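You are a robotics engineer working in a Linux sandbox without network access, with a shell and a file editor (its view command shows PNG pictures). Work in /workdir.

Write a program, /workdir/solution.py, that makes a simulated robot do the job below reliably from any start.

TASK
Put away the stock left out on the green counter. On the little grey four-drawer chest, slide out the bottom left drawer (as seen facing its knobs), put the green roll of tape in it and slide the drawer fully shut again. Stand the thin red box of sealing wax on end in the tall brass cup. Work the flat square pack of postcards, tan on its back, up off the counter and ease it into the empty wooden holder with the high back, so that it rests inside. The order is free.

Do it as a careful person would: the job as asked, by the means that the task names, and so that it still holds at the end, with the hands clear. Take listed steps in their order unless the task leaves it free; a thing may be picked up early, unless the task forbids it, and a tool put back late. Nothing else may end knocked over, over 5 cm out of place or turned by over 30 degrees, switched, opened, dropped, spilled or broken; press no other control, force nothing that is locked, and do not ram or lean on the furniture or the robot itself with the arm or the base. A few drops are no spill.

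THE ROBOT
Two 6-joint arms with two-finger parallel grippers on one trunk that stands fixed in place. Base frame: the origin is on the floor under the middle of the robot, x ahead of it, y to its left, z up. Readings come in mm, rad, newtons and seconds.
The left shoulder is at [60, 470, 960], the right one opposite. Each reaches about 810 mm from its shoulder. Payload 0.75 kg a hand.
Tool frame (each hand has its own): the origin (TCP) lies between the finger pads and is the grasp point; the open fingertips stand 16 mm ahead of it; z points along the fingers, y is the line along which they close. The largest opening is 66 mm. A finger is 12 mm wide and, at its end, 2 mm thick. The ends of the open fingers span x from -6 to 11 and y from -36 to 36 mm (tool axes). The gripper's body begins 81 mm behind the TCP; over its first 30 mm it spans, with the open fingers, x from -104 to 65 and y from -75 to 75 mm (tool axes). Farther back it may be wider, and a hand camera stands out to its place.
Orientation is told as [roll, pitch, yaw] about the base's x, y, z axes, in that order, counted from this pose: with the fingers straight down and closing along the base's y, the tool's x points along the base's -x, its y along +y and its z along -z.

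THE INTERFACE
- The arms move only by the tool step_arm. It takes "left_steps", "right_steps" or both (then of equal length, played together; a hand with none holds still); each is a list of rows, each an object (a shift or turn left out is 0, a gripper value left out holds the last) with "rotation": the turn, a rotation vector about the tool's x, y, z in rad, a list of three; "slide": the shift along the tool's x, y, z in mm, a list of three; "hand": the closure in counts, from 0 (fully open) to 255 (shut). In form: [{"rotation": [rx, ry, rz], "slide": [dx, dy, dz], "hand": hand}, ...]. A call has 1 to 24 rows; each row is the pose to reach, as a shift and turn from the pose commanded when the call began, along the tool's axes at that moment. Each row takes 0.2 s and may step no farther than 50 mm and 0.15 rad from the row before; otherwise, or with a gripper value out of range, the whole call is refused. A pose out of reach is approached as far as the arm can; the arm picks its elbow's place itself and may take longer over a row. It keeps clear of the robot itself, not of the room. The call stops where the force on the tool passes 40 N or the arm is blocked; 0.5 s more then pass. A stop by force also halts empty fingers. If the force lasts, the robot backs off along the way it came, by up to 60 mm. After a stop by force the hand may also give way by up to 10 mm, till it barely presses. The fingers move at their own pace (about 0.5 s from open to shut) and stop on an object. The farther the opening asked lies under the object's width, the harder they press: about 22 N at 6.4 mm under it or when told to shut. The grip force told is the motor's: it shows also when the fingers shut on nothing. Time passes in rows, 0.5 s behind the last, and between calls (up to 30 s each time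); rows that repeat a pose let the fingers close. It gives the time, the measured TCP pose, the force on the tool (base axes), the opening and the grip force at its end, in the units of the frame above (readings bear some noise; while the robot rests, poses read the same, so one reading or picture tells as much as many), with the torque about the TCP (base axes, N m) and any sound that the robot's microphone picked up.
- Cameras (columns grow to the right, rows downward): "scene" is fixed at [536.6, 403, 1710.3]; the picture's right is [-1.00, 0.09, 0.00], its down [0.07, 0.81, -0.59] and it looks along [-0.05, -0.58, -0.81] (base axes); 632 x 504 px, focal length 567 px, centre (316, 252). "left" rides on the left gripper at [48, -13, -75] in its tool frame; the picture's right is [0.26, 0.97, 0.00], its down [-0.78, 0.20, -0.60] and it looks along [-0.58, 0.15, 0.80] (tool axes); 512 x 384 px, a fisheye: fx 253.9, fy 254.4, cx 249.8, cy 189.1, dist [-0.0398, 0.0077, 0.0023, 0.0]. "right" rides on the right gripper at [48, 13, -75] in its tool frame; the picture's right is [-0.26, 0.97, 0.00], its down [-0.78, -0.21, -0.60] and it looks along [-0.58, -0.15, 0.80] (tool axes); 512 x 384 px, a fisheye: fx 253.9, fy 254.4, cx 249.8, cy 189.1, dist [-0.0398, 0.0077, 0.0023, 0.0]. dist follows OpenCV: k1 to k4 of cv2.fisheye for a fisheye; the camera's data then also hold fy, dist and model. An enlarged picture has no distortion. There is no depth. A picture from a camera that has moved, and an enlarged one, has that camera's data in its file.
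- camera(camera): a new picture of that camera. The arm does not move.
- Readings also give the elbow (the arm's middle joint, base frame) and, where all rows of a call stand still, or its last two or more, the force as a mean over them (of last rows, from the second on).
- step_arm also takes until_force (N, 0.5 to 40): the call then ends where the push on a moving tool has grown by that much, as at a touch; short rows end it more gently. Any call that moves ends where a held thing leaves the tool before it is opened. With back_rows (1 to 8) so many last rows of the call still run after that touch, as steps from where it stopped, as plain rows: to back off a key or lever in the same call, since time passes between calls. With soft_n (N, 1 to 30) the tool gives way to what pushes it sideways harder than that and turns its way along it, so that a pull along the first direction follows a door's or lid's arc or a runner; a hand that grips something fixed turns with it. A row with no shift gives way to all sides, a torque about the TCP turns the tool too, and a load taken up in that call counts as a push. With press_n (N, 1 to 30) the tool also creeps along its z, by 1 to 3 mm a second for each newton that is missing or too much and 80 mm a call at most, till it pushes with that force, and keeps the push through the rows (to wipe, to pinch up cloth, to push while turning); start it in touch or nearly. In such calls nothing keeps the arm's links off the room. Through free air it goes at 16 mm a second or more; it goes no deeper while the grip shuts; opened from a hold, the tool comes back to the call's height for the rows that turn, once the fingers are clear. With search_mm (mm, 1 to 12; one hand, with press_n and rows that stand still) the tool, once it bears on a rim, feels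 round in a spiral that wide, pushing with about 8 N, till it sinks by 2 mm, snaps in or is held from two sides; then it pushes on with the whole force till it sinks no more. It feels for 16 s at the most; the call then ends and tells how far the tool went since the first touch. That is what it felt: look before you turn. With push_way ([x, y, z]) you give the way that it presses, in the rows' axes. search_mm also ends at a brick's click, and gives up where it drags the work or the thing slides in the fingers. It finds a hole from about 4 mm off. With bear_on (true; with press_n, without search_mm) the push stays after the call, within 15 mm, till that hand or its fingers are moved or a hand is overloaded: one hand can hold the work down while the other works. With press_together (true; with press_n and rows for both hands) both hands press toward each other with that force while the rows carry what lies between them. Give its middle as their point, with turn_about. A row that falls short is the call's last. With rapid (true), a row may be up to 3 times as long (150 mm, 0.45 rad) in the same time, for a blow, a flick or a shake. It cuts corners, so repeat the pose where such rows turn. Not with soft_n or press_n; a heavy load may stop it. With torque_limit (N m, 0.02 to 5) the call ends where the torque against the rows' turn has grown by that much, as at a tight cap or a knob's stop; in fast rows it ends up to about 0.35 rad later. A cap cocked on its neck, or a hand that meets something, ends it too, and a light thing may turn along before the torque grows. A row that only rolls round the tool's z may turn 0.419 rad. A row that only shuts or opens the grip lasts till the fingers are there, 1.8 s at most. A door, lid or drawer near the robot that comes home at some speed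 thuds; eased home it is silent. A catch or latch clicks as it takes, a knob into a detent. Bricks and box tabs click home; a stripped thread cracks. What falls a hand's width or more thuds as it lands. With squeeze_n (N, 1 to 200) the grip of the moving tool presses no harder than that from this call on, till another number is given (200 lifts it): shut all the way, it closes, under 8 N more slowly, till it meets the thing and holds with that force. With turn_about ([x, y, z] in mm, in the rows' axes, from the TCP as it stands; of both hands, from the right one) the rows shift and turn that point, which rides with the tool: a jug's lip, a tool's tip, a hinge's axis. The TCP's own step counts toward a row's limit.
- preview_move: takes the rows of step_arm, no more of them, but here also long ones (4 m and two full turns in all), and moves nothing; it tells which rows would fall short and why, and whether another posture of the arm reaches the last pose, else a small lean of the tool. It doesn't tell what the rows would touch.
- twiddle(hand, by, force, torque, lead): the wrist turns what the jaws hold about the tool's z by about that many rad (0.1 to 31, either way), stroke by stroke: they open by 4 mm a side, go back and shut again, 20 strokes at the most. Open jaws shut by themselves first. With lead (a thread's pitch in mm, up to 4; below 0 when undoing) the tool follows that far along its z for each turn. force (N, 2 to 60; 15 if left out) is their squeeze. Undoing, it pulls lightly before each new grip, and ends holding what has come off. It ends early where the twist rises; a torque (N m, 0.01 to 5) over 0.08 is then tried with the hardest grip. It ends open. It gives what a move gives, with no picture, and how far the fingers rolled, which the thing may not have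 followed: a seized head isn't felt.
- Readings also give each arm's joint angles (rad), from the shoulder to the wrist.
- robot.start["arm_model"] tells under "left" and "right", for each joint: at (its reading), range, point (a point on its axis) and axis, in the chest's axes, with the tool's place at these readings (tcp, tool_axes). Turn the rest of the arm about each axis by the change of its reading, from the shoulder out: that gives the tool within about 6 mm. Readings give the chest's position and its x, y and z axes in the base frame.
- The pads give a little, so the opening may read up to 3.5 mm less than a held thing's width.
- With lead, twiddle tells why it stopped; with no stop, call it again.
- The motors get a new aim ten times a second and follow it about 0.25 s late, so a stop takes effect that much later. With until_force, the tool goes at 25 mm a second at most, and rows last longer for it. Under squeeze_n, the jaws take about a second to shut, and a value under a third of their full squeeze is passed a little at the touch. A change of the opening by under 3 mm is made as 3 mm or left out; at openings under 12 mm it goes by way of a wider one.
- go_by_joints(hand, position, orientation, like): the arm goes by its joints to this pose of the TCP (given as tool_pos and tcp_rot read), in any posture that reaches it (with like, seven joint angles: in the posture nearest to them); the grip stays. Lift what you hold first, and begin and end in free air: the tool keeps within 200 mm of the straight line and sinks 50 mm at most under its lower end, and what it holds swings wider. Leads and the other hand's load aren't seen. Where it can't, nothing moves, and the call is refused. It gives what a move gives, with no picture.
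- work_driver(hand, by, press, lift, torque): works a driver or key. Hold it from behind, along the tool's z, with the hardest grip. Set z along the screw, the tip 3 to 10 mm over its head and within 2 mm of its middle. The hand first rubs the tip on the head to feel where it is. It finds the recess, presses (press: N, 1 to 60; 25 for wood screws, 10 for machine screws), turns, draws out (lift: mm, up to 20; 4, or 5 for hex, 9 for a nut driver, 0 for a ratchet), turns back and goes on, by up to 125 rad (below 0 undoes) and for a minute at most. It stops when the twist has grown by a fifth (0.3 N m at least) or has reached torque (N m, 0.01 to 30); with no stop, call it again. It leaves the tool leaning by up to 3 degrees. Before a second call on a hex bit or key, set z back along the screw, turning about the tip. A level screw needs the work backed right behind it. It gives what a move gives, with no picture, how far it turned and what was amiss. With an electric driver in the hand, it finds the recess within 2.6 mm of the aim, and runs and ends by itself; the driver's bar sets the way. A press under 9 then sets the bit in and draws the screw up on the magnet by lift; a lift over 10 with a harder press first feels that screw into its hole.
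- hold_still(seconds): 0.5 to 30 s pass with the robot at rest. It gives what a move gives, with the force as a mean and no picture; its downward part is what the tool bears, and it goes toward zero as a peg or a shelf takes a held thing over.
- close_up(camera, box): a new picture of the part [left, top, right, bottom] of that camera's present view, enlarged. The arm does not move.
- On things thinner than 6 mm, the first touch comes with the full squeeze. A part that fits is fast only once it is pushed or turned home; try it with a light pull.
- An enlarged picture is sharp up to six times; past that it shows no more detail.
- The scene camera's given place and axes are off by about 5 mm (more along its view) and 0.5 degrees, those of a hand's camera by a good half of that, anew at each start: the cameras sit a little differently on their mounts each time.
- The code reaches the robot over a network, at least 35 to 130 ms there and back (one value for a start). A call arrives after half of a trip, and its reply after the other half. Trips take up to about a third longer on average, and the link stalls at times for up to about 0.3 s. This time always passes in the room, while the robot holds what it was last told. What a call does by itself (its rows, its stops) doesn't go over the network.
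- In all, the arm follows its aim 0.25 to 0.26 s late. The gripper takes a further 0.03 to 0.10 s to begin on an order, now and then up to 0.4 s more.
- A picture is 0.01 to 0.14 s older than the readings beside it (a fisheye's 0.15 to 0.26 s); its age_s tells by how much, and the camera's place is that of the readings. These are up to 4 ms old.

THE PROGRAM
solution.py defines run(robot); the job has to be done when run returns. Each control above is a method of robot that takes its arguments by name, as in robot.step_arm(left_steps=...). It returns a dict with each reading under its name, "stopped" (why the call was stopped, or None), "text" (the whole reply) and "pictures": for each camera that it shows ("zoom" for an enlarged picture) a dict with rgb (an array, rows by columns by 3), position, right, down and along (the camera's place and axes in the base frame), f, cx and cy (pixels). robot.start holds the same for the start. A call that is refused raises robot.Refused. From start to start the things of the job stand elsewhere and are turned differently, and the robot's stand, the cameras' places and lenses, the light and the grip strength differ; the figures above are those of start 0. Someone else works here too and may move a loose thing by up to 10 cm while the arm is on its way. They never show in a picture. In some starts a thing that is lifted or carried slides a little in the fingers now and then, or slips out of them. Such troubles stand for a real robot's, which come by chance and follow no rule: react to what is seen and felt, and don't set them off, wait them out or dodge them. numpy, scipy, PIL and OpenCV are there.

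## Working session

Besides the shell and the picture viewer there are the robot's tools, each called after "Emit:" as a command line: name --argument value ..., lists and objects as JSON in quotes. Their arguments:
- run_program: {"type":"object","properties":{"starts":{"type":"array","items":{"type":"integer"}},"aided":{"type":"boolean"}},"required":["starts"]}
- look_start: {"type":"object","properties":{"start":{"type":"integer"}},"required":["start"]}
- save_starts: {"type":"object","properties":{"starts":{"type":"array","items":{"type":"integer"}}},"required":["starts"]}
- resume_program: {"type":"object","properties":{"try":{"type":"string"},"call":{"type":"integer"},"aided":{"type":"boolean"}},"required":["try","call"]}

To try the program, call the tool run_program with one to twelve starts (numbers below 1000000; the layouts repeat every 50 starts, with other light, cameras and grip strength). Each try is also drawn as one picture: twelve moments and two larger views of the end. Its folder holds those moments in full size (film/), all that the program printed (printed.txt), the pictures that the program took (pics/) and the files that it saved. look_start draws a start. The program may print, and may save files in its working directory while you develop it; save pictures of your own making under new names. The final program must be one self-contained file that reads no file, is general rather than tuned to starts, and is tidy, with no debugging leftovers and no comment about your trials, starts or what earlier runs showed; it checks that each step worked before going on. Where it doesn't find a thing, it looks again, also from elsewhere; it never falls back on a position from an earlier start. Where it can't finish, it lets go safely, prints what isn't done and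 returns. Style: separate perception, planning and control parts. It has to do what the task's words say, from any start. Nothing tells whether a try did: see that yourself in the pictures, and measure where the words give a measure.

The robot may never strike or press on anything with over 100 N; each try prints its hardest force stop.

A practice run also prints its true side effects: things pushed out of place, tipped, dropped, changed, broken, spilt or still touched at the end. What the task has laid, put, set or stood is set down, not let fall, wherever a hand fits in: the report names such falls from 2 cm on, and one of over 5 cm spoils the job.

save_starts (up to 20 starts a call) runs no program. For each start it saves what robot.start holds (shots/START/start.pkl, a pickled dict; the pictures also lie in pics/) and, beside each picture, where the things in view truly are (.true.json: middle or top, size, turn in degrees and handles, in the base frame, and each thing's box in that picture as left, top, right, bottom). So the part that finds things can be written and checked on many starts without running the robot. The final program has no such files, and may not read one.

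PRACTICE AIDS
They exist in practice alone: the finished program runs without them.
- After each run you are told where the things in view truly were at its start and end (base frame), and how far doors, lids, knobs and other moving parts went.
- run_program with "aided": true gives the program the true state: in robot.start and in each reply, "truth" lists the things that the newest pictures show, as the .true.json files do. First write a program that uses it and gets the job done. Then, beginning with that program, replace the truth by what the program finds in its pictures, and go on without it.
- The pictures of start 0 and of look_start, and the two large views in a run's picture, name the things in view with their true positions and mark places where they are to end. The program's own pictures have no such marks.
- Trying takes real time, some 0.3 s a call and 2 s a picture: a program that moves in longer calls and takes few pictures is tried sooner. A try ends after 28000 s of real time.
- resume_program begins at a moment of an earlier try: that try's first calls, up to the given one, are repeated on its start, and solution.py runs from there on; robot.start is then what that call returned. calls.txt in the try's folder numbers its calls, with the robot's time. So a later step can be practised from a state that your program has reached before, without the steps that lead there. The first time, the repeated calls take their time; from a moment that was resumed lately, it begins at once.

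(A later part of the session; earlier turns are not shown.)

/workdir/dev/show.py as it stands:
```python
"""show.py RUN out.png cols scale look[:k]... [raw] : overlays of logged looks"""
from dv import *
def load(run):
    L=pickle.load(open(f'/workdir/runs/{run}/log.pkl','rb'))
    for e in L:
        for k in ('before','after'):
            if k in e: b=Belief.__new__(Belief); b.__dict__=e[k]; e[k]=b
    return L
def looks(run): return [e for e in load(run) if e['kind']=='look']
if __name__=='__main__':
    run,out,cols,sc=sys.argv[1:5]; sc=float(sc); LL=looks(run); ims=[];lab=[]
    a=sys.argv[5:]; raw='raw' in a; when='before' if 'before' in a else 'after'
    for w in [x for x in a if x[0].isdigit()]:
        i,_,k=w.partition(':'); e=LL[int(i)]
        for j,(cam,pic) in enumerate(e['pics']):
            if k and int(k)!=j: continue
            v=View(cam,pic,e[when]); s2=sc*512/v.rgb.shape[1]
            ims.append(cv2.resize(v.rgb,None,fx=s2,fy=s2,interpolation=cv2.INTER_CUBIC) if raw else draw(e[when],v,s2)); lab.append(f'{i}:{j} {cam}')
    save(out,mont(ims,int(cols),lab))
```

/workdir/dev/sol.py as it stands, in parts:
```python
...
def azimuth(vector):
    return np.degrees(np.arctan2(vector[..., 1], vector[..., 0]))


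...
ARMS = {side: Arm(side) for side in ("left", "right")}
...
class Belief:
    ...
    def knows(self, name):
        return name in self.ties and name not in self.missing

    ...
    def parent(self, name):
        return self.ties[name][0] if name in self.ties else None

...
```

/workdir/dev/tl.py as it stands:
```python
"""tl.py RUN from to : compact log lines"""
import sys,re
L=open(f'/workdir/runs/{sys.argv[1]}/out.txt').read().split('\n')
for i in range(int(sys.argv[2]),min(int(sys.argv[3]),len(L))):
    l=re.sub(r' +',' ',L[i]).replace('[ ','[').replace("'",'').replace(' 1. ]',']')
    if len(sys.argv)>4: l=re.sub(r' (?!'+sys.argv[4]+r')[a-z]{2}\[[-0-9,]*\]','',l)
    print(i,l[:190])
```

Emit:
run_program --starts '[300,304,308,313,320,326,335,341]' --aided true

```text
start 300: the program ran to its end; ended at 1168 s after 485 calls; force stops 0; side effects: postcard pack on the floor; postcard pack was dropped, not set down; picture: runs/023_start300/film.png
truly, at the start (base frame, mm): third small drawer middle [647.0, -32.0, 888.0], slid to 0.0 (shut 0.0, open 50.0); washi tape roll middle [402.0, 2.0, 867.0], turned -132.0 degrees; third small drawer tray top [647.0, -32.0, 868.0], turned -90.0 degrees; sealing wax box middle [466.0, 113.0, 883.0], turned -99.0 degrees; brass cup top [709.0, 109.0, 864.0], turned 98.0 degrees; postcard pack middle [362.0, -209.0, 863.0], turned -90.0 degrees; postcard box top [631.0, -246.0, 865.0], turned -29.0 degrees; first small drawer middle [647.0, -32.0, 953.0], slid to 0.0 (shut 0.0, open 50.0); second small drawer middle [647.0, -108.0, 953.0], slid to 0.0 (shut 0.0, open 50.0); add key middle [593.0, 347.0, 965.0], slid to -0.0 (shut 0.0, open 3.0); small drawer chest middle [650.0, -70.0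, 927.0], turned -90.0 degrees
truly, at the end (base frame, mm): third small drawer middle [665.0, -32.0, 888.0], slid to -0.0 (shut 0.0, open 50.0); washi tape roll middle [538.0, -6.0, 881.0], turned -95.0 degrees; third small drawer tray top [666.0, -32.0, 868.0], turned -96.0 degrees; sealing wax box middle [709.0, 108.0, 918.0], turned -125.0 degrees; postcard pack middle [267.0, -187.0, 3.0], turned -152.0 degrees; postcard box top [631.0, -246.0, 865.0], turned -29.0 degrees; cash key middle [551.0, 347.0, 965.0], slid to -0.0 (shut 0.0, open 3.0); three key middle [551.0, 392.0, 965.0], slid to -0.0 (shut 0.0, open 3.0); add key middle [593.0, 347.0, 965.0], slid to -0.0 (shut 0.0, open 3.0); six key middle [593.0, 392.0, 965.0], slid to -0.0 (shut 0.0, open 3.0); five key middle [593.0, 431.0, 965.0], slid to -0.0 (shut 0.0, open 3.0); cash drawer middle [533.0, 469.0, 889.0], slid to 0.0 (shut 0.0, open 170.0); four key middle [593.0, 470.0, 965.0], slid to -0.0 (shut 0.0, open 3.0); clear key middle [635.0, 347.0, 965.0], slid to -0.0 (shut 0.0, open 3.0); nine key middle [635.0, 392.0, 965.0], slid to -0.0 (shut 0.0, open 3.0); eight key middle [635.0, 431.0, 965.0], slid to -0.0 (shut 0.0, open 3.0)
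truly, parts that move: third small drawer slides from 0 (shut) to 50 (open) mm: 0 at the start, 0 to 50 on the way, -0 at the end; first small drawer slides from 0 (shut) to 50 (open) mm: 0 at the start, 0 to 0.3 on the way, 0.3 at the end; second small drawer slides from 0 (shut) to 50 (open) mm: 0 at the start, 0 to 0.1 on the way, 0.1 at the end; add key slides from 0 (shut) to 3 (open) mm: -0 at the start, -0 to -0 on the way, -0 at the end; zero key slides from 0 (shut) to 3 (open) mm: -0 at the start, -0 to -0 on the way, -0 at the end; one key slides from 0 (shut) to 3 (open) mm: -0 at the start, -0 to -0 on the way, -0 at the end; cash drawer slides from 0 (shut) to 170 (open) mm: 0 at the start, 0 to 0 on the way, 0 at the end; clear key slides from 0 (shut) to 3 (open) mm: -0 at the start, -0 to -0 on the way, -0 at the end
Setback: test drop.
Setback: test drop.
Setback: there is no room to take the tape.
Setback: there is no room to take the tape.
Setback: there is no room to take the tape.
Setback: test drop.
Setback: the pack has moved.
Setback: the pack has slipped out.
Setback: the pack has moved.
Setback: the right arm is held up.
Setback: there is no room to take the tape.
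Setback: there is no room to take the tape.
Setback: there is no room to take the tape.
Setback: the pack is not to be seen.
Not done: the tape in the drawer.
Not done: the postcards in the holder.

start 304: the program ran to its end; ended at 775 s after 395 calls; force stops 0; side effects: none; picture: runs/023_start304/film.png
truly, at the start (base frame, mm): third small drawer middle [547.0, -32.0, 888.0], slid to 0.0 (shut 0.0, open 50.0); washi tape roll middle [360.0, 148.0, 867.0], turned 43.0 degrees; third small drawer tray top [547.0, -32.0, 868.0], turned -90.0 degrees; sealing wax box middle [276.0, 68.0, 883.0], turned 140.0 degrees; postcard pack middle [262.0, -209.0, 863.0], turned -90.0 degrees; postcard box top [434.0, -231.0, 865.0], turned -79.0 degrees; postcard box middle [434.0, -231.0, 901.0], turned -79.0 degrees; second small drawer middle [547.0, -108.0, 953.0], slid to 0.0 (shut 0.0, open 50.0); brass cup middle [519.0, 82.0, 910.0], turned -100.0 degrees; cash key middle [451.0, 347.0, 965.0], slid to -0.0 (shut 0.0, open 3.0); first small drawer middle [547.0, -32.0, 953.0], slid to 0.0 (shut 0.0, open 50.0); small drawer chest middle [550.0, -70.0, 927.0], turned -90.0 degrees; add key middle [493.0, 347.0, 965.0], slid to -0.0 (shut 0.0, open 3.0); fourth small drawer middle [547.0, -108.0, 888.0], slid to 0.0 (shut 0.0, open 50.0); three key middle [451.0, 392.0, 965.0], slid to -0.0 (shut 0.0, open 3.0); clear key middle [535.0, 347.0, 965.0], slid to -0.0 (shut 0.0, open 3.0)
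truly, at the end (base frame, mm): third small drawer middle [549.0, -31.0, 888.0], slid to -0.0 (shut 0.0, open 50.0); sealing wax box middle [517.0, 83.0, 918.0], turned -19.0 degrees; postcard pack middle [468.0, -224.0, 916.0], turned 101.0 degrees; postcard box top [434.0, -231.0, 865.0], turned -79.0 degrees; cash key middle [451.0, 347.0, 965.0], slid to -0.0 (shut 0.0, open 3.0); three key middle [451.0, 392.0, 965.0], slid to -0.0 (shut 0.0, open 3.0); two dollar coin middle [372.0, 372.0, 876.0], turned -90.0 degrees; zero key middle [409.0, 470.0, 965.0], slid to -0.0 (shut 0.0, open 3.0); two key middle [451.0, 431.0, 965.0], slid to -0.0 (shut 0.0, open 3.0); add key middle [493.0, 347.0, 965.0], slid to -0.0 (shut 0.0, open 3.0); postcard box middle [434.0, -231.0, 901.0], turned -79.0 degrees; six key middle [493.0, 392.0, 965.0], slid to -0.0 (shut 0.0, open 3.0); one key middle [451.0, 470.0, 965.0], slid to -0.0 (shut 0.0, open 3.0); five key middle [493.0, 431.0, 965.0], slid to -0.0 (shut 0.0, open 3.0); clear key middle [535.0, 347.0, 965.0], slid to -0.0 (shut 0.0, open 3.0); nine key middle [535.0, 392.0, 965.0], slid to -0.0 (shut 0.0, open 3.0)
truly, parts that move: third small drawer slides from 0 (shut) to 50 (open) mm: 0 at the start, 0 to 50 on the way, -0 at the end; second small drawer slides from 0 (shut) to 50 (open) mm: 0 at the start, 0 to 0.1 on the way, 0.1 at the end; cash key slides from 0 (shut) to 3 (open) mm: -0 at the start, -0 to -0 on the way, -0 at the end; first small drawer slides from 0 (shut) to 50 (open) mm: 0 at the start, 0 to 0 on the way, 0 at the end; add key slides from 0 (shut) to 3 (open) mm: -0 at the start, -0 to -0 on the way, -0 at the end; fourth small drawer slides from 0 (shut) to 50 (open) mm: 0 at the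 start, 0 to 0 on the way, 0 at the end; three key slides from 0 (shut) to 3 (open) mm: -0 at the start, -0 to -0 on the way, -0 at the end; clear key slides from 0 (shut) to 3 (open) mm: -0 at the start, -0 to -0 on the way, -0 at the end
Setback: test drop.
Setback: test drop.
Setback: test drop.
Setback: the pack has slid in the fingers.

start 308: the program ran to its end; ended at 787 s after 372 calls; force stops 0; side effects: none; picture: runs/023_start308/film.png
truly, at the start (base frame, mm): third small drawer middle [647.0, -32.0, 888.0], slid to 0.0 (shut 0.0, open 50.0); washi tape roll middle [473.0, 156.0, 867.0], turned -156.0 degrees; third small drawer tray top [647.0, -32.0, 868.0], turned -90.0 degrees; sealing wax box middle [445.0, 97.0, 883.0], turned -88.0 degrees; postcard pack middle [362.0, -209.0, 863.0], turned -90.0 degrees; postcard box top [575.0, -220.0, 865.0], turned -1.0 degrees; brass cup middle [575.0, 146.0, 910.0], turned -40.0 degrees; cash key middle [551.0, 347.0, 965.0], slid to -0.0 (shut 0.0, open 3.0); postcard box middle [575.0, -220.0, 901.0], turned -1.0 degrees; second small drawer middle [647.0, -108.0, 953.0], slid to 0.0 (shut 0.0, open 50.0); first small drawer middle [647.0, -32.0, 953.0], slid to 0.0 (shut 0.0, open 50.0); three key middle [551.0, 392.0, 965.0], slid to -0.0 (shut 0.0, open 3.0); add key middle [593.0, 347.0, 965.0], slid to -0.0 (shut 0.0, open 3.0); small drawer chest middle [650.0, -70.0, 927.0], turned -90.0 degrees; fourth small drawer middle [647.0, -108.0, 888.0], slid to 0.0 (shut 0.0, open 50.0)
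truly, at the end (base frame, mm): third small drawer middle [648.0, -32.0, 888.0], slid to -0.0 (shut 0.0, open 50.0); third small drawer tray top [649.0, -32.0, 868.0], turned -90.0 degrees; sealing wax box middle [576.0, 147.0, 918.0], turned -33.0 degrees; postcard pack middle [575.0, -181.0, 915.0], turned 178.0 degrees; postcard box top [575.0, -215.0, 865.0], turned -2.0 degrees; cash key middle [551.0, 347.0, 965.0], slid to -0.0 (shut 0.0, open 3.0); zero key middle [509.0, 470.0, 965.0], slid to -0.0 (shut 0.0, open 3.0); three key middle [551.0, 392.0, 965.0], slid to -0.0 (shut 0.0, open 3.0); two key middle [551.0, 431.0, 965.0], slid to -0.0 (shut 0.0, open 3.0); add key middle [593.0, 347.0, 965.0], slid to -0.0 (shut 0.0, open 3.0); one key middle [551.0, 470.0, 965.0], slid to -0.0 (shut 0.0, open 3.0); six key middle [593.0, 392.0, 965.0], slid to -0.0 (shut 0.0, open 3.0); five key middle [593.0, 431.0, 965.0], slid to -0.0 (shut 0.0, open 3.0); cash drawer middle [533.0, 469.0, 889.0], slid to 0.0 (shut 0.0, open 170.0); postcard box middle [575.0, -215.0, 901.0], turned -2.0 degrees; brass cup middle [575.0, 146.0, 910.0], turned -40.0 degrees
truly, parts that move: third small drawer slides from 0 (shut) to 50 (open) mm: 0 at the start, 0 to 50 on the way, -0 at the end; cash key slides from 0 (shut) to 3 (open) mm: -0 at the start, -0 to -0 on the way, -0 at the end; second small drawer slides from 0 (shut) to 50 (open) mm: 0 at the start, 0 to 0 on the way, 0 at the end; first small drawer slides from 0 (shut) to 50 (open) mm: 0 at the start, 0 to 0 on the way, 0 at the end; three key slides from 0 (shut) to 3 (open) mm: -0 at the start, -0 to -0 on the way, -0 at the end; add key slides from 0 (shut) to 3 (open) mm: -0 at the start, -0 to -0 on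 the way, -0 at the end; fourth small drawer slides from 0 (shut) to 50 (open) mm: 0 at the start, 0 to 0 on the way, 0 at the end; zero key slides from 0 (shut) to 3 (open) mm: -0 at the start, -0 to -0 on the way, -0 at the end
Setback: test drop.
Setback: the tape has moved.
Setback: test drop.
Setback: test drop.
Setback: there is no room to take the pack.

start 313: the program ran to its end; ended at 725 s after 355 calls; force stops 0; side effects: none; picture: runs/023_start313/film.png
truly, at the start (base frame, mm): third small drawer middle [597.0, -32.0, 888.0], slid to 0.0 (shut 0.0, open 50.0); washi tape roll middle [317.0, 89.0, 867.0], turned 122.0 degrees; third small drawer tray top [597.0, -32.0, 868.0], turned -90.0 degrees; sealing wax box middle [465.0, 252.0, 883.0], turned -101.0 degrees; postcard pack middle [312.0, -209.0, 863.0], turned -90.0 degrees; postcard box top [553.0, -246.0, 865.0], turned -19.0 degrees; cash key middle [501.0, 347.0, 965.0], slid to -0.0 (shut 0.0, open 3.0); second small drawer middle [597.0, -108.0, 953.0], slid to 0.0 (shut 0.0, open 50.0); first small drawer middle [597.0, -32.0, 953.0], slid to 0.0 (shut 0.0, open 50.0); three key middle [501.0, 392.0, 965.0], slid to -0.0 (shut 0.0, open 3.0); add key middle [543.0, 347.0, 965.0], slid to -0.0 (shut 0.0, open 3.0); small drawer chest middle [600.0, -70.0, 927.0], turned -90.0 degrees; brass cup middle [581.0, 97.0, 910.0], turned -91.0 degrees; postcard box middle [553.0, -246.0, 901.0], turned -19.0 degrees; fourth small drawer middle [597.0, -108.0, 888.0], slid to 0.0 (shut 0.0, open 50.0); six key middle [543.0, 392.0, 965.0], slid to -0.0 (shut 0.0, open 3.0)
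truly, at the end (base frame, mm): third small drawer middle [597.0, -32.0, 888.0], slid to -0.0 (shut 0.0, open 50.0); third small drawer tray top [597.0, -32.0, 868.0], turned -90.0 degrees; sealing wax box middle [583.0, 97.0, 918.0], turned 54.0 degrees; postcard pack middle [564.0, -212.0, 916.0], turned -19.0 degrees; postcard box top [553.0, -245.0, 865.0], turned -19.0 degrees; cash key middle [501.0, 347.0, 965.0], slid to -0.0 (shut 0.0, open 3.0); three key middle [501.0, 392.0, 965.0], slid to -0.0 (shut 0.0, open 3.0); zero key middle [459.0, 470.0, 965.0], slid to -0.0 (shut 0.0, open 3.0); two key middle [501.0, 431.0, 965.0], slid to -0.0 (shut 0.0, open 3.0); add key middle [543.0, 347.0, 965.0], slid to -0.0 (shut 0.0, open 3.0); one key middle [501.0, 470.0, 965.0], slid to -0.0 (shut 0.0, open 3.0); six key middle [543.0, 392.0, 965.0], slid to -0.0 (shut 0.0, open 3.0); five key middle [543.0, 431.0, 965.0], slid to -0.0 (shut 0.0, open 3.0); cash drawer middle [483.0, 469.0, 889.0], slid to 0.0 (shut 0.0, open 170.0); clear key middle [585.0, 347.0, 965.0], slid to -0.0 (shut 0.0, open 3.0); four key middle [543.0, 470.0, 965.0], slid to -0.0 (shut 0.0, open 3.0)
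truly, parts that move: third small drawer slides from 0 (shut) to 50 (open) mm: 0 at the start, 0 to 50 on the way, -0 at the end; cash key slides from 0 (shut) to 3 (open) mm: -0 at the start, -0 to -0 on the way, -0 at the end; second small drawer slides from 0 (shut) to 50 (open) mm: 0 at the start, 0 to 0 on the way, 0 at the end; first small drawer slides from 0 (shut) to 50 (open) mm: 0 at the start, 0 to 0 on the way, 0 at the end; three key slides from 0 (shut) to 3 (open) mm: -0 at the start, -0 to -0 on the way, -0 at the end; add key slides from 0 (shut) to 3 (open) mm: -0 at the start, -0 to -0 on the way, -0 at the end; fourth small drawer slides from 0 (shut) to 50 (open) mm: 0 at the start, 0 to 0 on the way, 0 at the end; six key slides from 0 (shut) to 3 (open) mm: -0 at the start, -0 to -0 on the way, -0 at the end
Setback: test drop.
Setback: test drop.
Setback: test drop.
Setback: the pack has slipped out.

start 320: the program ran to its end; ended at 855 s after 418 calls; force stops 0; side effects: none; picture: runs/023_start320/film.png
truly, at the start (base frame, mm): third small drawer middle [597.0, -32.0, 888.0], slid to 0.0 (shut 0.0, open 50.0); washi tape roll middle [385.0, 40.0, 867.0], turned -22.0 degrees; third small drawer tray top [597.0, -32.0, 868.0], turned -90.0 degrees; sealing wax box middle [297.0, 131.0, 883.0], turned 15.0 degrees; postcard pack middle [312.0, -209.0, 863.0], turned -90.0 degrees; postcard box top [511.0, -293.0, 865.0], turned 61.0 degrees; brass cup middle [552.0, 139.0, 910.0], turned -90.0 degrees; cash key middle [501.0, 347.0, 965.0], slid to -0.0 (shut 0.0, open 3.0); second small drawer middle [597.0, -108.0, 953.0], slid to 0.0 (shut 0.0, open 50.0); first small drawer middle [597.0, -32.0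, 953.0], slid to 0.0 (shut 0.0, open 50.0); postcard box middle [511.0, -293.0, 901.0], turned 61.0 degrees; add key middle [543.0, 347.0, 965.0], slid to -0.0 (shut 0.0, open 3.0); small drawer chest middle [600.0, -70.0, 927.0], turned -90.0 degrees; three key middle [501.0, 392.0, 965.0], slid to -0.0 (shut 0.0, open 3.0); fourth small drawer middle [597.0, -108.0, 888.0], slid to 0.0 (shut 0.0, open 50.0); clear key middle [585.0, 347.0, 965.0], slid to -0.0 (shut 0.0, open 3.0)
truly, at the end (base frame, mm): third small drawer middle [599.0, -31.0, 888.0], slid to -0.0 (shut 0.0, open 50.0); third small drawer tray top [599.0, -31.0, 868.0], turned -91.0 degrees; sealing wax box middle [551.0, 138.0, 918.0], turned -125.0 degrees; postcard pack middle [322.0, -181.0, 863.0], turned -125.0 degrees; postcard box top [511.0, -293.0, 865.0], turned 61.0 degrees; cash key middle [501.0, 347.0, 965.0], slid to -0.0 (shut 0.0, open 3.0); three key middle [501.0, 392.0, 965.0], slid to -0.0 (shut 0.0, open 3.0); zero key middle [459.0, 470.0, 965.0], slid to -0.0 (shut 0.0, open 3.0); two key middle [501.0, 431.0, 965.0], slid to -0.0 (shut 0.0, open 3.0); add key middle [543.0, 347.0, 965.0], slid to -0.0 (shut 0.0, open 3.0); postcard box middle [511.0, -293.0, 901.0], turned 61.0 degrees; one key middle [501.0, 470.0, 965.0], slid to -0.0 (shut 0.0, open 3.0); six key middle [543.0, 392.0, 965.0], slid to -0.0 (shut 0.0, open 3.0); five key middle [543.0, 431.0, 965.0], slid to -0.0 (shut 0.0, open 3.0); cash drawer middle [483.0, 469.0, 889.0], slid to 0.0 (shut 0.0, open 170.0); clear key middle [585.0, 347.0, 965.0], slid to -0.0 (shut 0.0, open 3.0)
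truly, parts that move: third small drawer slides from 0 (shut) to 50 (open) mm: 0 at the start, 0 to 50 on the way, -0 at the end; cash key slides from 0 (shut) to 3 (open) mm: -0 at the start, -0 to -0 on the way, -0 at the end; second small drawer slides from 0 (shut) to 50 (open) mm: 0 at the start, 0 to 0 on the way, 0 at the end; first small drawer slides from 0 (shut) to 50 (open) mm: 0 at the start, 0 to 0 on the way, 0 at the end; add key slides from 0 (shut) to 3 (open) mm: -0 at the start, -0 to -0 on the way, -0 at the end; three key slides from 0 (shut) to 3 (open) mm: -0 at the start, -0 to -0 on the way, -0 at the end; fourth small drawer slides from 0 (shut) to 50 (open) mm: 0 at the start, 0 to 0 on the way, 0 at the end; clear key slides from 0 (shut) to 3 (open) mm: -0 at the start, -0 to -0 on the way, -0 at the end
Setback: test drop.
Setback: test drop.
Setback: test drop.
Setback: there is no room to take the pack.
Setback: there is no room to take the pack.
Setback: there is no room to take the pack.
Setback: there is no room to take the pack.
Setback: there is no room to take the pack.
Setback: there is no room to take the pack.
Setback: there is no room to take the pack.
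Not done: the postcards in the holder.

start 326: the program ran to its end; ended at 555 s after 300 calls; force stops 0; side effects: none; picture: runs/023_start326/film.png
truly, at the start (base frame, mm): third small drawer middle [597.0, -32.0, 888.0], slid to 0.0 (shut 0.0, open 50.0); washi tape roll middle [322.0, 68.0, 867.0], turned -56.0 degrees; third small drawer tray top [597.0, -32.0, 868.0], turned -90.0 degrees; sealing wax box middle [374.0, 120.0, 883.0], turned 90.0 degrees; postcard pack middle [312.0, -209.0, 863.0], turned -90.0 degrees; postcard box top [579.0, -247.0, 865.0], turned -109.0 degrees; brass cup middle [534.0, 148.0, 910.0], turned -113.0 degrees; second small drawer middle [597.0, -108.0, 953.0], slid to 0.0 (shut 0.0, open 50.0); first small drawer middle [597.0, -32.0, 953.0], slid to 0.0 (shut 0.0, open 50.0); cash key middle [501.0, 347.0, 965.0], slid to -0.0 (shut 0.0, open 3.0); small drawer chest middle [600.0, -70.0, 927.0], turned -90.0 degrees; fourth small drawer middle [597.0, -108.0, 888.0], slid to 0.0 (shut 0.0, open 50.0); add key middle [543.0, 347.0, 965.0], slid to -0.0 (shut 0.0, open 3.0); three key middle [501.0, 392.0, 965.0], slid to -0.0 (shut 0.0, open 3.0); postcard box middle [579.0, -247.0, 901.0], turned -109.0 degrees; clear key middle [585.0, 347.0, 965.0], slid to -0.0 (shut 0.0, open 3.0)
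truly, at the end (base frame, mm): third small drawer middle [596.0, -33.0, 888.0], slid to 0.0 (shut 0.0, open 50.0); third small drawer tray top [596.0, -33.0, 868.0], turned -89.0 degrees; sealing wax box middle [535.0, 150.0, 918.0], turned -112.0 degrees; postcard pack middle [612.0, -259.0, 916.0], turned 71.0 degrees; postcard box top [579.0, -247.0, 865.0], turned -109.0 degrees; cash key middle [501.0, 347.0, 965.0], slid to -0.0 (shut 0.0, open 3.0); three key middle [501.0, 392.0, 965.0], slid to -0.0 (shut 0.0, open 3.0); zero key middle [459.0, 470.0, 965.0], slid to -0.0 (shut 0.0, open 3.0); two key middle [501.0, 431.0, 965.0], slid to -0.0 (shut 0.0, open 3.0); add key middle [543.0, 347.0, 965.0], slid to -0.0 (shut 0.0, open 3.0); one key middle [501.0, 470.0, 965.0], slid to -0.0 (shut 0.0, open 3.0); six key middle [543.0, 392.0, 965.0], slid to -0.0 (shut 0.0, open 3.0); five key middle [543.0, 431.0, 965.0], slid to -0.0 (shut 0.0, open 3.0); cash drawer middle [483.0, 469.0, 889.0], slid to 0.0 (shut 0.0, open 170.0); clear key middle [585.0, 347.0, 965.0], slid to -0.0 (shut 0.0, open 3.0); four key middle [543.0, 470.0, 965.0], slid to -0.0 (shut 0.0, open 3.0)
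truly, parts that move: third small drawer slides from 0 (shut) to 50 (open) mm: 0 at the start, 0 to 50 on the way, 0 at the end; second small drawer slides from 0 (shut) to 50 (open) mm: 0 at the start, 0 to 0 on the way, 0 at the end; first small drawer slides from 0 (shut) to 50 (open) mm: 0 at the start, 0 to 0 on the way, 0 at the end; cash key slides from 0 (shut) to 3 (open) mm: -0 at the start, -0 to -0 on the way, -0 at the end; fourth small drawer slides from 0 (shut) to 50 (open) mm: 0 at the start, 0 to 0 on the way, 0 at the end; add key slides from 0 (shut) to 3 (open) mm: -0 at the start, -0 to -0 on the way, -0 at the end; three key slides from 0 (shut) to 3 (open) mm: -0 at the start, -0 to -0 on the way, -0 at the end; clear key slides from 0 (shut) to 3 (open) mm: -0 at the start, -0 to -0 on the way, -0 at the end
Setback: test drop.
Setback: test drop.
Setback: test drop.

start 335: the program ran to its end; ended at 578 s after 274 calls; force stops 0; side effects: none; picture: runs/023_start335/film.png
truly, at the start (base frame, mm): third small drawer middle [647.0, -82.0, 888.0], slid to 0.0 (shut 0.0, open 50.0); washi tape roll middle [377.0, -2.0, 867.0], turned 3.0 degrees; third small drawer tray top [647.0, -82.0, 868.0], turned -90.0 degrees; sealing wax box middle [547.0, 41.0, 883.0], turned -46.0 degrees; postcard pack middle [362.0, -259.0, 863.0], turned -90.0 degrees; postcard box top [639.0, -355.0, 865.0], turned 108.0 degrees; brass cup middle [547.0, 180.0, 910.0], turned 91.0 degrees; cash key middle [551.0, 297.0, 965.0], slid to -0.0 (shut 0.0, open 3.0); second small drawer middle [646.0, -158.0, 953.0], slid to 0.0 (shut 0.0, open 50.0); first small drawer middle [647.0, -82.0, 953.0], slid to 0.0 (shut 0.0, open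 50.0); three key middle [551.0, 342.0, 965.0], slid to -0.0 (shut 0.0, open 3.0); add key middle [593.0, 297.0, 965.0], slid to -0.0 (shut 0.0, open 3.0); small drawer chest middle [650.0, -120.0, 927.0], turned -90.0 degrees
truly, at the end (base frame, mm): third small drawer middle [649.0, -82.0, 888.0], slid to -0.0 (shut 0.0, open 50.0); third small drawer tray top [649.0, -82.0, 868.0], turned -90.0 degrees; sealing wax box middle [546.0, 180.0, 918.0], turned 83.0 degrees; postcard pack middle [606.0, -359.0, 915.0], turned -72.0 degrees; postcard box top [639.0, -355.0, 865.0], turned 108.0 degrees; zero key middle [509.0, 420.0, 965.0], slid to -0.0 (shut 0.0, open 3.0); cash key middle [551.0, 297.0, 965.0], slid to -0.0 (shut 0.0, open 3.0); three key middle [551.0, 342.0, 965.0], slid to -0.0 (shut 0.0, open 3.0); two key middle [551.0, 381.0, 965.0], slid to -0.0 (shut 0.0, open 3.0); one key middle [551.0, 420.0, 965.0], slid to -0.0 (shut 0.0, open 3.0); add key middle [593.0, 297.0, 965.0], slid to -0.0 (shut 0.0, open 3.0); six key middle [593.0, 342.0, 965.0], slid to -0.0 (shut 0.0, open 3.0); cash drawer middle [533.0, 419.0, 889.0], slid to 0.0 (shut 0.0, open 170.0); brass cup middle [547.0, 180.0, 910.0], turned 91.0 degrees; five key middle [593.0, 381.0, 965.0], slid to -0.0 (shut 0.0, open 3.0); four key middle [593.0, 420.0, 965.0], slid to -0.0 (shut 0.0, open 3.0)
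truly, parts that move: third small drawer slides from 0 (shut) to 50 (open) mm: 0 at the start, 0 to 50 on the way, -0 at the end; cash key slides from 0 (shut) to 3 (open) mm: -0 at the start, -0 to -0 on the way, -0 at the end; second small drawer slides from 0 (shut) to 50 (open) mm: 0 at the start, 0 to 0.1 on the way, 0.1 at the end; first small drawer slides from 0 (shut) to 50 (open) mm: 0 at the start, 0 to 0 on the way, 0 at the end; three key slides from 0 (shut) to 3 (open) mm: -0 at the start, -0 to -0 on the way, -0 at the end; add key slides from 0 (shut) to 3 (open) mm: -0 at the start, -0 to -0 on the way, -0 at the end; zero key slides from 0 (shut) to 3 (open) mm: -0 at the start, -0 to -0 on the way, -0 at the end; two key slides from 0 (shut) to 3 (open) mm: -0 at the start, -0 to -0 on the way, -0 at the end
Setback: test drop.
Setback: test drop.
Setback: test drop.

start 341: the program ran to its end; ended at 1045 s after 449 calls; force stops 3, the hardest at 51 N; side effects: none; picture: runs/023_start341/film.png
truly, at the start (base frame, mm): third small drawer middle [597.0, -82.0, 888.0], slid to 0.0 (shut 0.0, open 50.0); washi tape roll middle [358.0, -25.0, 867.0], turned -172.0 degrees; third small drawer tray top [597.0, -82.0, 868.0], turned -90.0 degrees; sealing wax box middle [440.0, 159.0, 883.0], turned -135.0 degrees; brass cup top [627.0, 24.0, 864.0], turned -178.0 degrees; postcard pack middle [312.0, -259.0, 863.0], turned -90.0 degrees; postcard box top [448.0, -300.0, 865.0], turned 6.0 degrees; postcard box middle [448.0, -300.0, 901.0], turned 6.0 degrees; cash key middle [501.0, 297.0, 965.0], slid to -0.0 (shut 0.0, open 3.0); add key middle [543.0, 297.0, 965.0], slid to -0.0 (shut 0.0, open 3.0); second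 small drawer middle [596.0, -158.0, 953.0], slid to 0.0 (shut 0.0, open 50.0); three key middle [501.0, 342.0, 965.0], slid to -0.0 (shut 0.0, open 3.0); first small drawer middle [597.0, -82.0, 953.0], slid to 0.0 (shut 0.0, open 50.0); small drawer chest middle [600.0, -120.0, 927.0], turned -90.0 degrees; six key middle [543.0, 342.0, 965.0], slid to -0.0 (shut 0.0, open 3.0); clear key middle [585.0, 297.0, 965.0], slid to -0.0 (shut 0.0, open 3.0)
truly, at the end (base frame, mm): third small drawer middle [600.0, -82.0, 888.0], slid to -0.0 (shut 0.0, open 50.0); third small drawer tray top [600.0, -82.0, 868.0], turned -91.0 degrees; sealing wax box middle [627.0, 23.0, 918.0], turned 42.0 degrees; brass cup top [627.0, 24.0, 864.0], turned -178.0 degrees; postcard pack middle [382.0, -316.0, 882.0], turned -77.0 degrees; postcard box top [471.0, -284.0, 865.0], turned 13.0 degrees; zero key middle [459.0, 420.0, 965.0], slid to -0.0 (shut 0.0, open 3.0); cash key middle [501.0, 297.0, 965.0], slid to -0.0 (shut 0.0, open 3.0); three key middle [501.0, 342.0, 965.0], slid to -0.0 (shut 0.0, open 3.0); two key middle [501.0, 381.0, 965.0], slid to -0.0 (shut 0.0, open 3.0); postcard box middle [471.0, -284.0, 901.0], turned 13.0 degrees; one key middle [501.0, 420.0, 965.0], slid to -0.0 (shut 0.0, open 3.0); add key middle [543.0, 297.0, 965.0], slid to -0.0 (shut 0.0, open 3.0); six key middle [543.0, 342.0, 965.0], slid to -0.0 (shut 0.0, open 3.0); five key middle [543.0, 381.0, 965.0], slid to -0.0 (shut 0.0, open 3.0); cash drawer middle [483.0, 419.0, 889.0], slid to 0.0 (shut 0.0, open 170.0)
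truly, parts that move: third small drawer slides from 0 (shut) to 50 (open) mm: 0 at the start, 0 to 50 on the way, -0 at the end; cash key slides from 0 (shut) to 3 (open) mm: -0 at the start, -0 to -0 on the way, -0 at the end; add key slides from 0 (shut) to 3 (open) mm: -0 at the start, -0 to -0 on the way, -0 at the end; second small drawer slides from 0 (shut) to 50 (open) mm: 0 at the start, 0 to 0 on the way, 0 at the end; three key slides from 0 (shut) to 3 (open) mm: -0 at the start, -0 to -0 on the way, -0 at the end; first small drawer slides from 0 (shut) to 50 (open) mm: 0 at the start, 0 to 0 on the way, 0 at the end; six key slides from 0 (shut) to 3 (open) mm: -0 at the start, -0 to -0 on the way, -0 at the end; clear key slides from 0 (shut) to 3 (open) mm: -0 at the start, -0 to -0 on the way, -0 at the end
Setback: test drop.
Setback: the left arm was stopped: stopped in row 1 (left hand): the held thing left the tool; the commanded pose is now the measured one.
Setback: test drop.
Setback: test drop.
Setback: the pack has moved.
Setback: the pack has moved.
Setback: there is no room to take the pack.
Setback: the right arm was stopped: stopped in row 4 (right hand): the force on the tool passed its limit at 51 N (the readings are from after the stop); the commanded pose is now the measured one.
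Setback: the right arm was stopped: stopped in row 3 (right hand): the force on the tool passed its limit at 46 N (the readings are from after the stop); the commanded pose is now the measured one.
Setback: there is no room to take the pack.
Setback: the right arm was stopped: stopped in row 4 (right hand): the force on the tool passed its limit at 40 N (the readings are from after the stop); the commanded pose is now the measured one.
Not done: the postcards in the holder.
```

```bash
cd /workdir/dev; for s in 320 300 341; do echo "#### $s"; n=$(grep -n "DROPPED pack" ../runs/023_start$s/out.txt | cut -d: -f1); python3 tl.py 023_start$s $((n-2)) $((n+135)) | grep -v "PLAN rest\|== find\|== stow\|== recover\|== reach\|look closely\| look [0-9]* .* {} \|rows" | sed 's/ ch\[.*pa\[/ pa[/; s/ wa\[.*//' | cut -c1-170 | head -48; done
```

```text
#### 320
274  gap 0.0
275 DROPPED pack at [390.8 -250. 979.7]
276 SETBACK test drop
279 == give_up pack (call 247)
285 look 76 call 256 take_in [scene, scene, left, right] 21.1s {pack: 1.6} pa[1,0,1]
287 look 77 call 260 take_in [scene, scene, left, right] 9.5s {holder: 1.2} pa[1,0,1]
288 == with_room pack (call 260)
289 SETBACK there is no room to take the pack
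290 == make_handy pack (call 260)
291 PLAN draw the pack to the edge: 112 [right, -190, 0, 80] 25.7s
292 == shove pack right (call 260)
305 look 80 call 277 take_in [scene, scene, left, right] 7.8s {pack: 1.79} pa[0,0,1]
306 SETBACK there is no room to take the pack
310 look 81 call 281 take_in [scene, scene, left, right] 9.0s {pack: 1.69} pa[0,0,1]
312 look 82 call 285 take_in [scene, scene, left, right] 13.4s {holder: 1.06} pa[0,0,1]
313 == with_room pack (call 285)
314 SETBACK there is no room to take the pack
315 == make_handy pack (call 285)
316 PLAN draw the pack to the edge: 112 [right, -190, 0, 80] 21.1s
317 == shove pack right (call 285)
328 look 85 call 300 take_in [scene, scene, left, right] 15.8s {pack: 1.84} pa[0,1,1]
329 SETBACK there is no room to take the pack
333 look 86 call 304 take_in [scene, scene, left, right] 7.2s {pack: 1.79} pa[0,1,1]
335 look 87 call 308 take_in [scene, scene, left, right] 4.1s {holder: 1.12} pa[0,1,1]
336 == with_room pack (call 308)
337 SETBACK there is no room to take the pack
338 == make_handy pack (call 308)
339 PLAN draw the pack to the edge: 112 [right, -190, 0, 80] 15.1s
340 == shove pack right (call 308)
351 look 90 call 323 take_in [scene, scene, left, right] 6.5s {pack: 1.83} pa[0,1,1]
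352 SETBACK there is no room to take the pack
354 == clear_hands (call 323)
355 == survey (call 323)
356 look 91 call 326 take_in [scene, left, right] 12.2s {chest: 0.7, holder: 0.61, cup: 0.5, pack: 1.34} pa[0,1,1]
359 == shut_drawer (call 326)
360 == slide_drawer 0 (call 326)
363 look 92 call 330 take_in [scene, scene, left, right] 8.5s {chest: 0.6, pack: 1.66} pa[0,1,1]
365 look 93 call 334 take_in [scene, scene, left, right] 7.6s {chest: 0.67, holder: 1.04} pa[0,1,1]
366 == with_room pack (call 334)
367 SETBACK there is no room to take the pack
368 == make_handy pack (call 334)
369 PLAN draw the pack to the edge: 112 [right, -190, 0, 80] 11.2s
370 == shove pack right (call 334)
381 look 96 call 349 take_in [scene, scene, left, right] 12.8s {pack: 1.87} pa[0,1,1]
382 SETBACK there is no room to take the pack
386 look 97 call 353 take_in [scene, scene, left, right] 11.8s {pack: 1.82} pa[0,1,1]
388 look 98 call 357 take_in [scene, scene, left, right] 3.4s {holder: 1.1} pa[0,1,1]
389 == with_room pack (call 357)
#### 300
295  gap 0.0
296 DROPPED pack at [479.5 -235.5 958.2]
297 SETBACK test drop
300 == give_up pack (call 255)
306 look 74 call 263 take_in [scene, scene, left, right] 18.6s {pack: 1.58} pa[7,-1,1]
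308 look 75 call 267 take_in [scene, scene, left, right] 10.2s {holder: 0.65} pa[7,-1,1]
309 == look_closely holder (call 267)
312 look 76 call 270 take_in [right, scene] 8.9s {holder: 0.39} pa[6,-1,1]
313 == with_room pack (call 270)
316 SETBACK there is no room to take the pack
317 == make_handy pack (call 272)
318 PLAN draw the pack to the edge: 110 [right, -190, 0, 80] 24.8s
319 == shove pack right (call 272)
323 look 78 call 277 take_in [right] 2.1s {pack: 0.3} pa[8,-3,0]
324 SETBACK the pack has moved
331 look 79 call 284 take_in [scene, scene, left, right] 9.8s {pack: 1.62} pa[7,-2,0]
333 look 80 call 288 take_in [scene, scene, left, right] 11.0s {holder: 0.61} pa[6,-2,1]
334 == look_closely holder (call 288)
337 look 81 call 291 take_in [right, scene] 6.1s {holder: 0.39} pa[6,-2,1]
338 == with_room pack (call 291)
341 SETBACK there is no room to take the pack
342 == make_handy pack (call 293)
343 PLAN draw the pack to the edge: 106 [right, -190, 0, 80] 12.8s
344 == shove pack right (call 293)
346 look 82 call 296 take_in [right] 0.4s {chest: -0.0} pa[6,-2,1]
355 look 84 call 309 take_in [scene, scene, left, right] 16.0s {pack: 1.65} pa[5,-2,0]
356 PLAN take the pack: 80 [right, -90, 90, -27, 33, -15, 0] 3.1s
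357 == peel_pack right (call 309)
360 look 85 call 313 take_in [right, scene] 0.6s {tape: 0.03} pa[5,-2,1]
374 == shut 6 (call 326)
375  gap 32.6
377 == shut (call 328)
378  gap 0.0
379 SETBACK the pack has slipped out
382 == give_up pack (call 330)
388 look 88 call 338 take_in [scene, scene, left, right] 11.5s {pack: 1.81} pa[5,-2,0]
390 look 89 call 342 take_in [scene, scene, left, right] 3.2s {holder: 0.65} pa[5,-2,0]
391 == look_closely holder (call 342)
394 look 90 call 345 take_in [right, scene] 1.8s {holder: 0.49} pa[5,-2,0]
395 == with_room pack (call 345)
398 SETBACK there is no room to take the pack
399 == make_handy pack (call 347)
400 PLAN draw the pack to the edge: 112 [right, -190, 0, 80] 10.1s
401 == shove pack right (call 347)
414 look 93 call 363 take_in [scene, scene, left, right] 9.4s {pack: 1.55} pa[6,-2,1]
415 PLAN take the pack: 93 [right, 90, 90, -49, 17, -5, -13] 9.7s
416 == peel_pack right (call 363)
419 look 94 call 368 take_in [right, scene] 2.5s {pack: -0.48} {pack} ch[8,0,0] ho[8,-1,0]
#### 341
302  gap 0.0
303 DROPPED pack at [406.9 -302.8 1063.5]
304 SETBACK test drop
307 == give_up pack (call 272)
313 look 81 call 280 take_in [scene, scene, left, right] 58.3s {pack: 0.83} pa[4,0,1]
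315 look 82 call 284 take_in [scene, scene, left, right] 9.4s {holder: 0.93} pa[4,0,1]
316 == with_room pack (call 284)
317 SETBACK there is no room to take the pack
318 == make_handy pack (call 284)
319 PLAN draw the pack to the edge: 90 [right, -310, 1, 80] 22.5s
320 == shove pack right (call 284)
325 look 84 call 290 take_in [right] 2.6s {pack: 0.25} pa[0,-9,-28]
326 SETBACK the pack has moved
333 look 85 call 297 take_in [scene, scene, left, right] 60.5s {pack: 0.87} pa[4,0,1]
335 look 86 call 301 take_in [scene, scene, left, right] 3.5s {holder: 0.92} pa[4,0,1]
336 == with_room pack (call 301)
337 SETBACK there is no room to take the pack
338 == make_handy pack (call 301)
339 PLAN draw the pack to the edge: 88 [right, -311, 6, 75] 13.9s
340 == shove pack right (call 301)
344 look 88 call 306 take_in [right] 3.5s {pack: -0.12} {pack} ch[2,2,1] ho[3,1,0]
345 SETBACK the pack has moved
352 look 89 call 313 take_in [scene, scene, left, right] 15.4s {pack: 0.74} pa[3,1,1]
354 look 90 call 317 take_in [scene, scene, left, right] 4.6s {holder: 0.91} pa[3,1,1]
355 == with_room pack (call 317)
356 SETBACK there is no room to take the pack
357 == make_handy pack (call 317)
358 PLAN draw the pack to the edge: 89 [right, -305, 1, 80] 11.4s
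359 == shove pack right (call 317)
363 look 92 call 322 take_in [right] 0.2s {pack: -0.02} pa[3,1,-2]
370 look 93 call 333 take_in [scene, scene, left, right] 41.1s {holder: 0.6, pack: 0.63} pa[4,0,-1]
371 == look_closely pack (call 333)
374 look 94 call 336 take_in [right, scene] 11.1s {pack: 0.41} pa[4,1,-3]
377 SETBACK there is no room to take the pack
379 == clear_hands (call 338)
380 == survey (call 338)
381 look 95 call 341 take_in [scene, left, right] 34.4s {chest: 0.8, holder: 0.62, cup: 0.27, pack: 0.47} pa[4,1,-3]
384 == shut_drawer (call 341)
385 == slide_drawer 0 (call 341)
388 look 96 call 345 take_in [scene, scene, left, right] 25.2s {pack: 0.53} pa[4,1,-3]
389 == look_closely pack (call 345)
392 look 97 call 348 take_in [right, scene] 19.2s {pack: 0.43} pa[4,1,-4]
396 look 98 call 354 take_in [scene, scene, left, right] 3.8s {holder: 0.9} pa[4,1,-4]
397 == with_room pack (call 354)
398 SETBACK there is no room to take the pack
399 == make_handy pack (call 354)
400 PLAN draw the pack to the edge: 93 [right, -255, -25, 80] 6.7s
401 == shove pack right (call 354)
```

```bash
cd /workdir/dev; cat > /tmp/tr.py <<'E'
from show import *
run,name=sys.argv[1:3]; N={'pack':'postcard pack','tape':'washi tape roll','wax':'sealing wax box','holder':'postcard box','chest':'small drawer chest'}[name]
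last=None
for e in looks(run):
    t=e['truth'].get(N)
    if not t: continue
    k=(t['centre'],t['yaw'],t['tilt'])
    if k!=last and e['after'].parent(name) not in ARMS: 
        b=e['after']; print(e['i'],*k,'believed',b[name][:3,3].round(),round(azimuth(b[name][:3,0])),b[name][2,:3],b.knows(name))
    last=k
E
for s in 320 300 341; do echo $s; ./py /tmp/tr.py 023_start$s pack; done; ./py /tmp/tr.py 023_start300 tape;  ./py /tmp/tr.py 023_start300 chest
```

```text
320
0 [312.0, -209.0, 863.0] -90.0 90 believed [ 311. -211.  864.] 0 [ 0. -0.  1.] True
76 [390.0, -206.0, 863.0] -134.0 90 believed [ 391. -206.  864.] 136 [0. 0. 1.] True
80 [330.0, -183.0, 863.0] -131.0 90 believed [ 330. -183.  864.] 139 [0. 0. 1.] True
85 [328.0, -182.0, 863.0] -130.0 90 believed [ 328. -181.  864.] 140 [0. 0. 1.] True
90 [326.0, -182.0, 863.0] -130.0 90 believed [ 326. -181.  864.] 141 [0. 0. 1.] True
96 [325.0, -180.0, 863.0] -128.0 90 believed [ 325. -179.  864.] 142 [0. 0. 1.] True
101 [323.0, -181.0, 863.0] -128.0 90 believed [ 323. -180.  864.] 143 [0. 0. 1.] True
106 [323.0, -181.0, 863.0] -126.0 90 believed [ 323. -180.  864.] 144 [0. 0. 1.] True
111 [322.0, -181.0, 863.0] -125.0 90 believed [ 323. -179.  864.] 145 [0. 0. 1.] True
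300
0 [362.0, -209.0, 863.0] -90.0 90 believed [ 355. -211.  864.] 180 [ 0. -0.  1.] True
74 [490.0, -229.0, 863.0] 7.0 90 believed [ 497. -230.  864.] 97 [ 0. -0.  1.] True
77 [489.0, -283.0, 863.0] 7.0 90 believed [ 496. -230.  864.] 97 [ 0. -0.  1.] True
78 [489.0, -319.0, 863.0] 7.0 90 believed [ 497. -322.  863.] 98 [0. 0. 1.] True
84 [369.0, -201.0, 863.0] 3.0 90 believed [ 374. -203.  863.] 93 [ 0. -0.  1.] True
88 [405.0, -203.0, 863.0] 5.0 90 believed [ 410. -205.  863.] 96 [ 0. -0.  1.] True
93 [359.0, -185.0, 863.0] 2.0 90 believed [ 365. -187.  864.] 93 [ 0. -0.  1.] True
94 [309.0, -195.0, 779.0] -82.0 55 believed [ 365. -187.  864.] 93 [ 0. -0.  1.] False
95 [267.0, -187.0, 3.0] -152.0 90 believed [ 365. -187.  864.] 93 [ 0. -0.  1.] False
341
0 [312.0, -259.0, 863.0] -90.0 90 believed [ 307. -252.  864.] -180 [0. 0. 1.] True
81 [473.0, -369.0, 886.0] -103.0 97 believed [ 477. -369.  887.] -11 [-0.09  0.35  0.93] True
84 [474.0, -370.0, 892.0] -102.0 91 believed [ 474. -379.  864.] 78 [ 0. -0.  1.] True
85 [473.0, -369.0, 886.0] -103.0 96 believed [ 477. -369.  887.] -11 [-0.1   0.35  0.93] True
88 [474.0, -371.0, 893.0] -102.0 90 believed [ 477. -369.  887.] -11 [-0.11  0.34  0.93] False
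89 [474.0, -371.0, 886.0] -103.0 96 believed [ 477. -370.  887.] -11 [-0.11  0.34  0.94] True
92 [474.0, -371.0, 889.0] -103.0 94 believed [ 477. -370.  887.] -11 [-0.11  0.34  0.94] True
93 [376.0, -325.0, 886.0] -79.0 64 believed [ 380. -325.  885.] -79 [0.03 0.4  0.92] True
100 [377.0, -324.0, 886.0] -80.0 64 believed [ 380. -324.  882.] -79 [0.   0.42 0.91] True
101 [378.0, -323.0, 886.0] -80.0 64 believed [ 380. -324.  882.] -79 [0.   0.42 0.91] True
106 [380.0, -322.0, 886.0] -81.0 65 believed [ 380. -323.  882.] -79 [-0.    0.43  0.9 ] True
110 [385.0, -323.0, 886.0] -80.0 65 believed [ 384. -322.  887.] -171 [-0.42 -0.01  0.91] True
111 [374.0, -319.0, 882.0] -78.0 69 believed [ 378. -318.  882.] -168 [-0.35  0.    0.94] True
116 [379.0, -317.0, 882.0] -77.0 69 believed [ 378. -319.  882.] -168 [-0.35  0.    0.94] True
0 [402.0, 2.0, 867.0] -132.0 0 believed [396.   1. 868.] 0 [-0. -0.  1.] True
56 [545.0, -16.0, 881.0] -107.0 90 believed [551. -15. 882.] 73 [-0.  1. -0.] True
64 [541.0, -10.0, 881.0] -93.0 90 believed [547. -10. 882.] 87 [0. 1. 0.] True
102 [538.0, -6.0, 881.0] -95.0 90 believed [544.  -7. 882.] 85 [-0.  1.  0.] True
0 [650.0, -70.0, 927.0] -90.0 0 believed [644. -73. 860.] 0 [ 0. -0.  1.] True
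64 [656.0, -69.0, 927.0] -93.0 0 believed [663. -69. 860.] -2 [-0. -0.  1.] True
101 [662.0, -69.0, 927.0] -96.0 0 believed [664. -69. 860.] -3 [-0. -0.  1.] True
102 [661.0, -70.0, 927.0] -95.0 0 believed [667. -70. 860.] -4 [-0. -0.  1.] True
109 [665.0, -70.0, 927.0] -96.0 0 believed [671. -70. 860.] -6 [-0. -0.  1.] True
```

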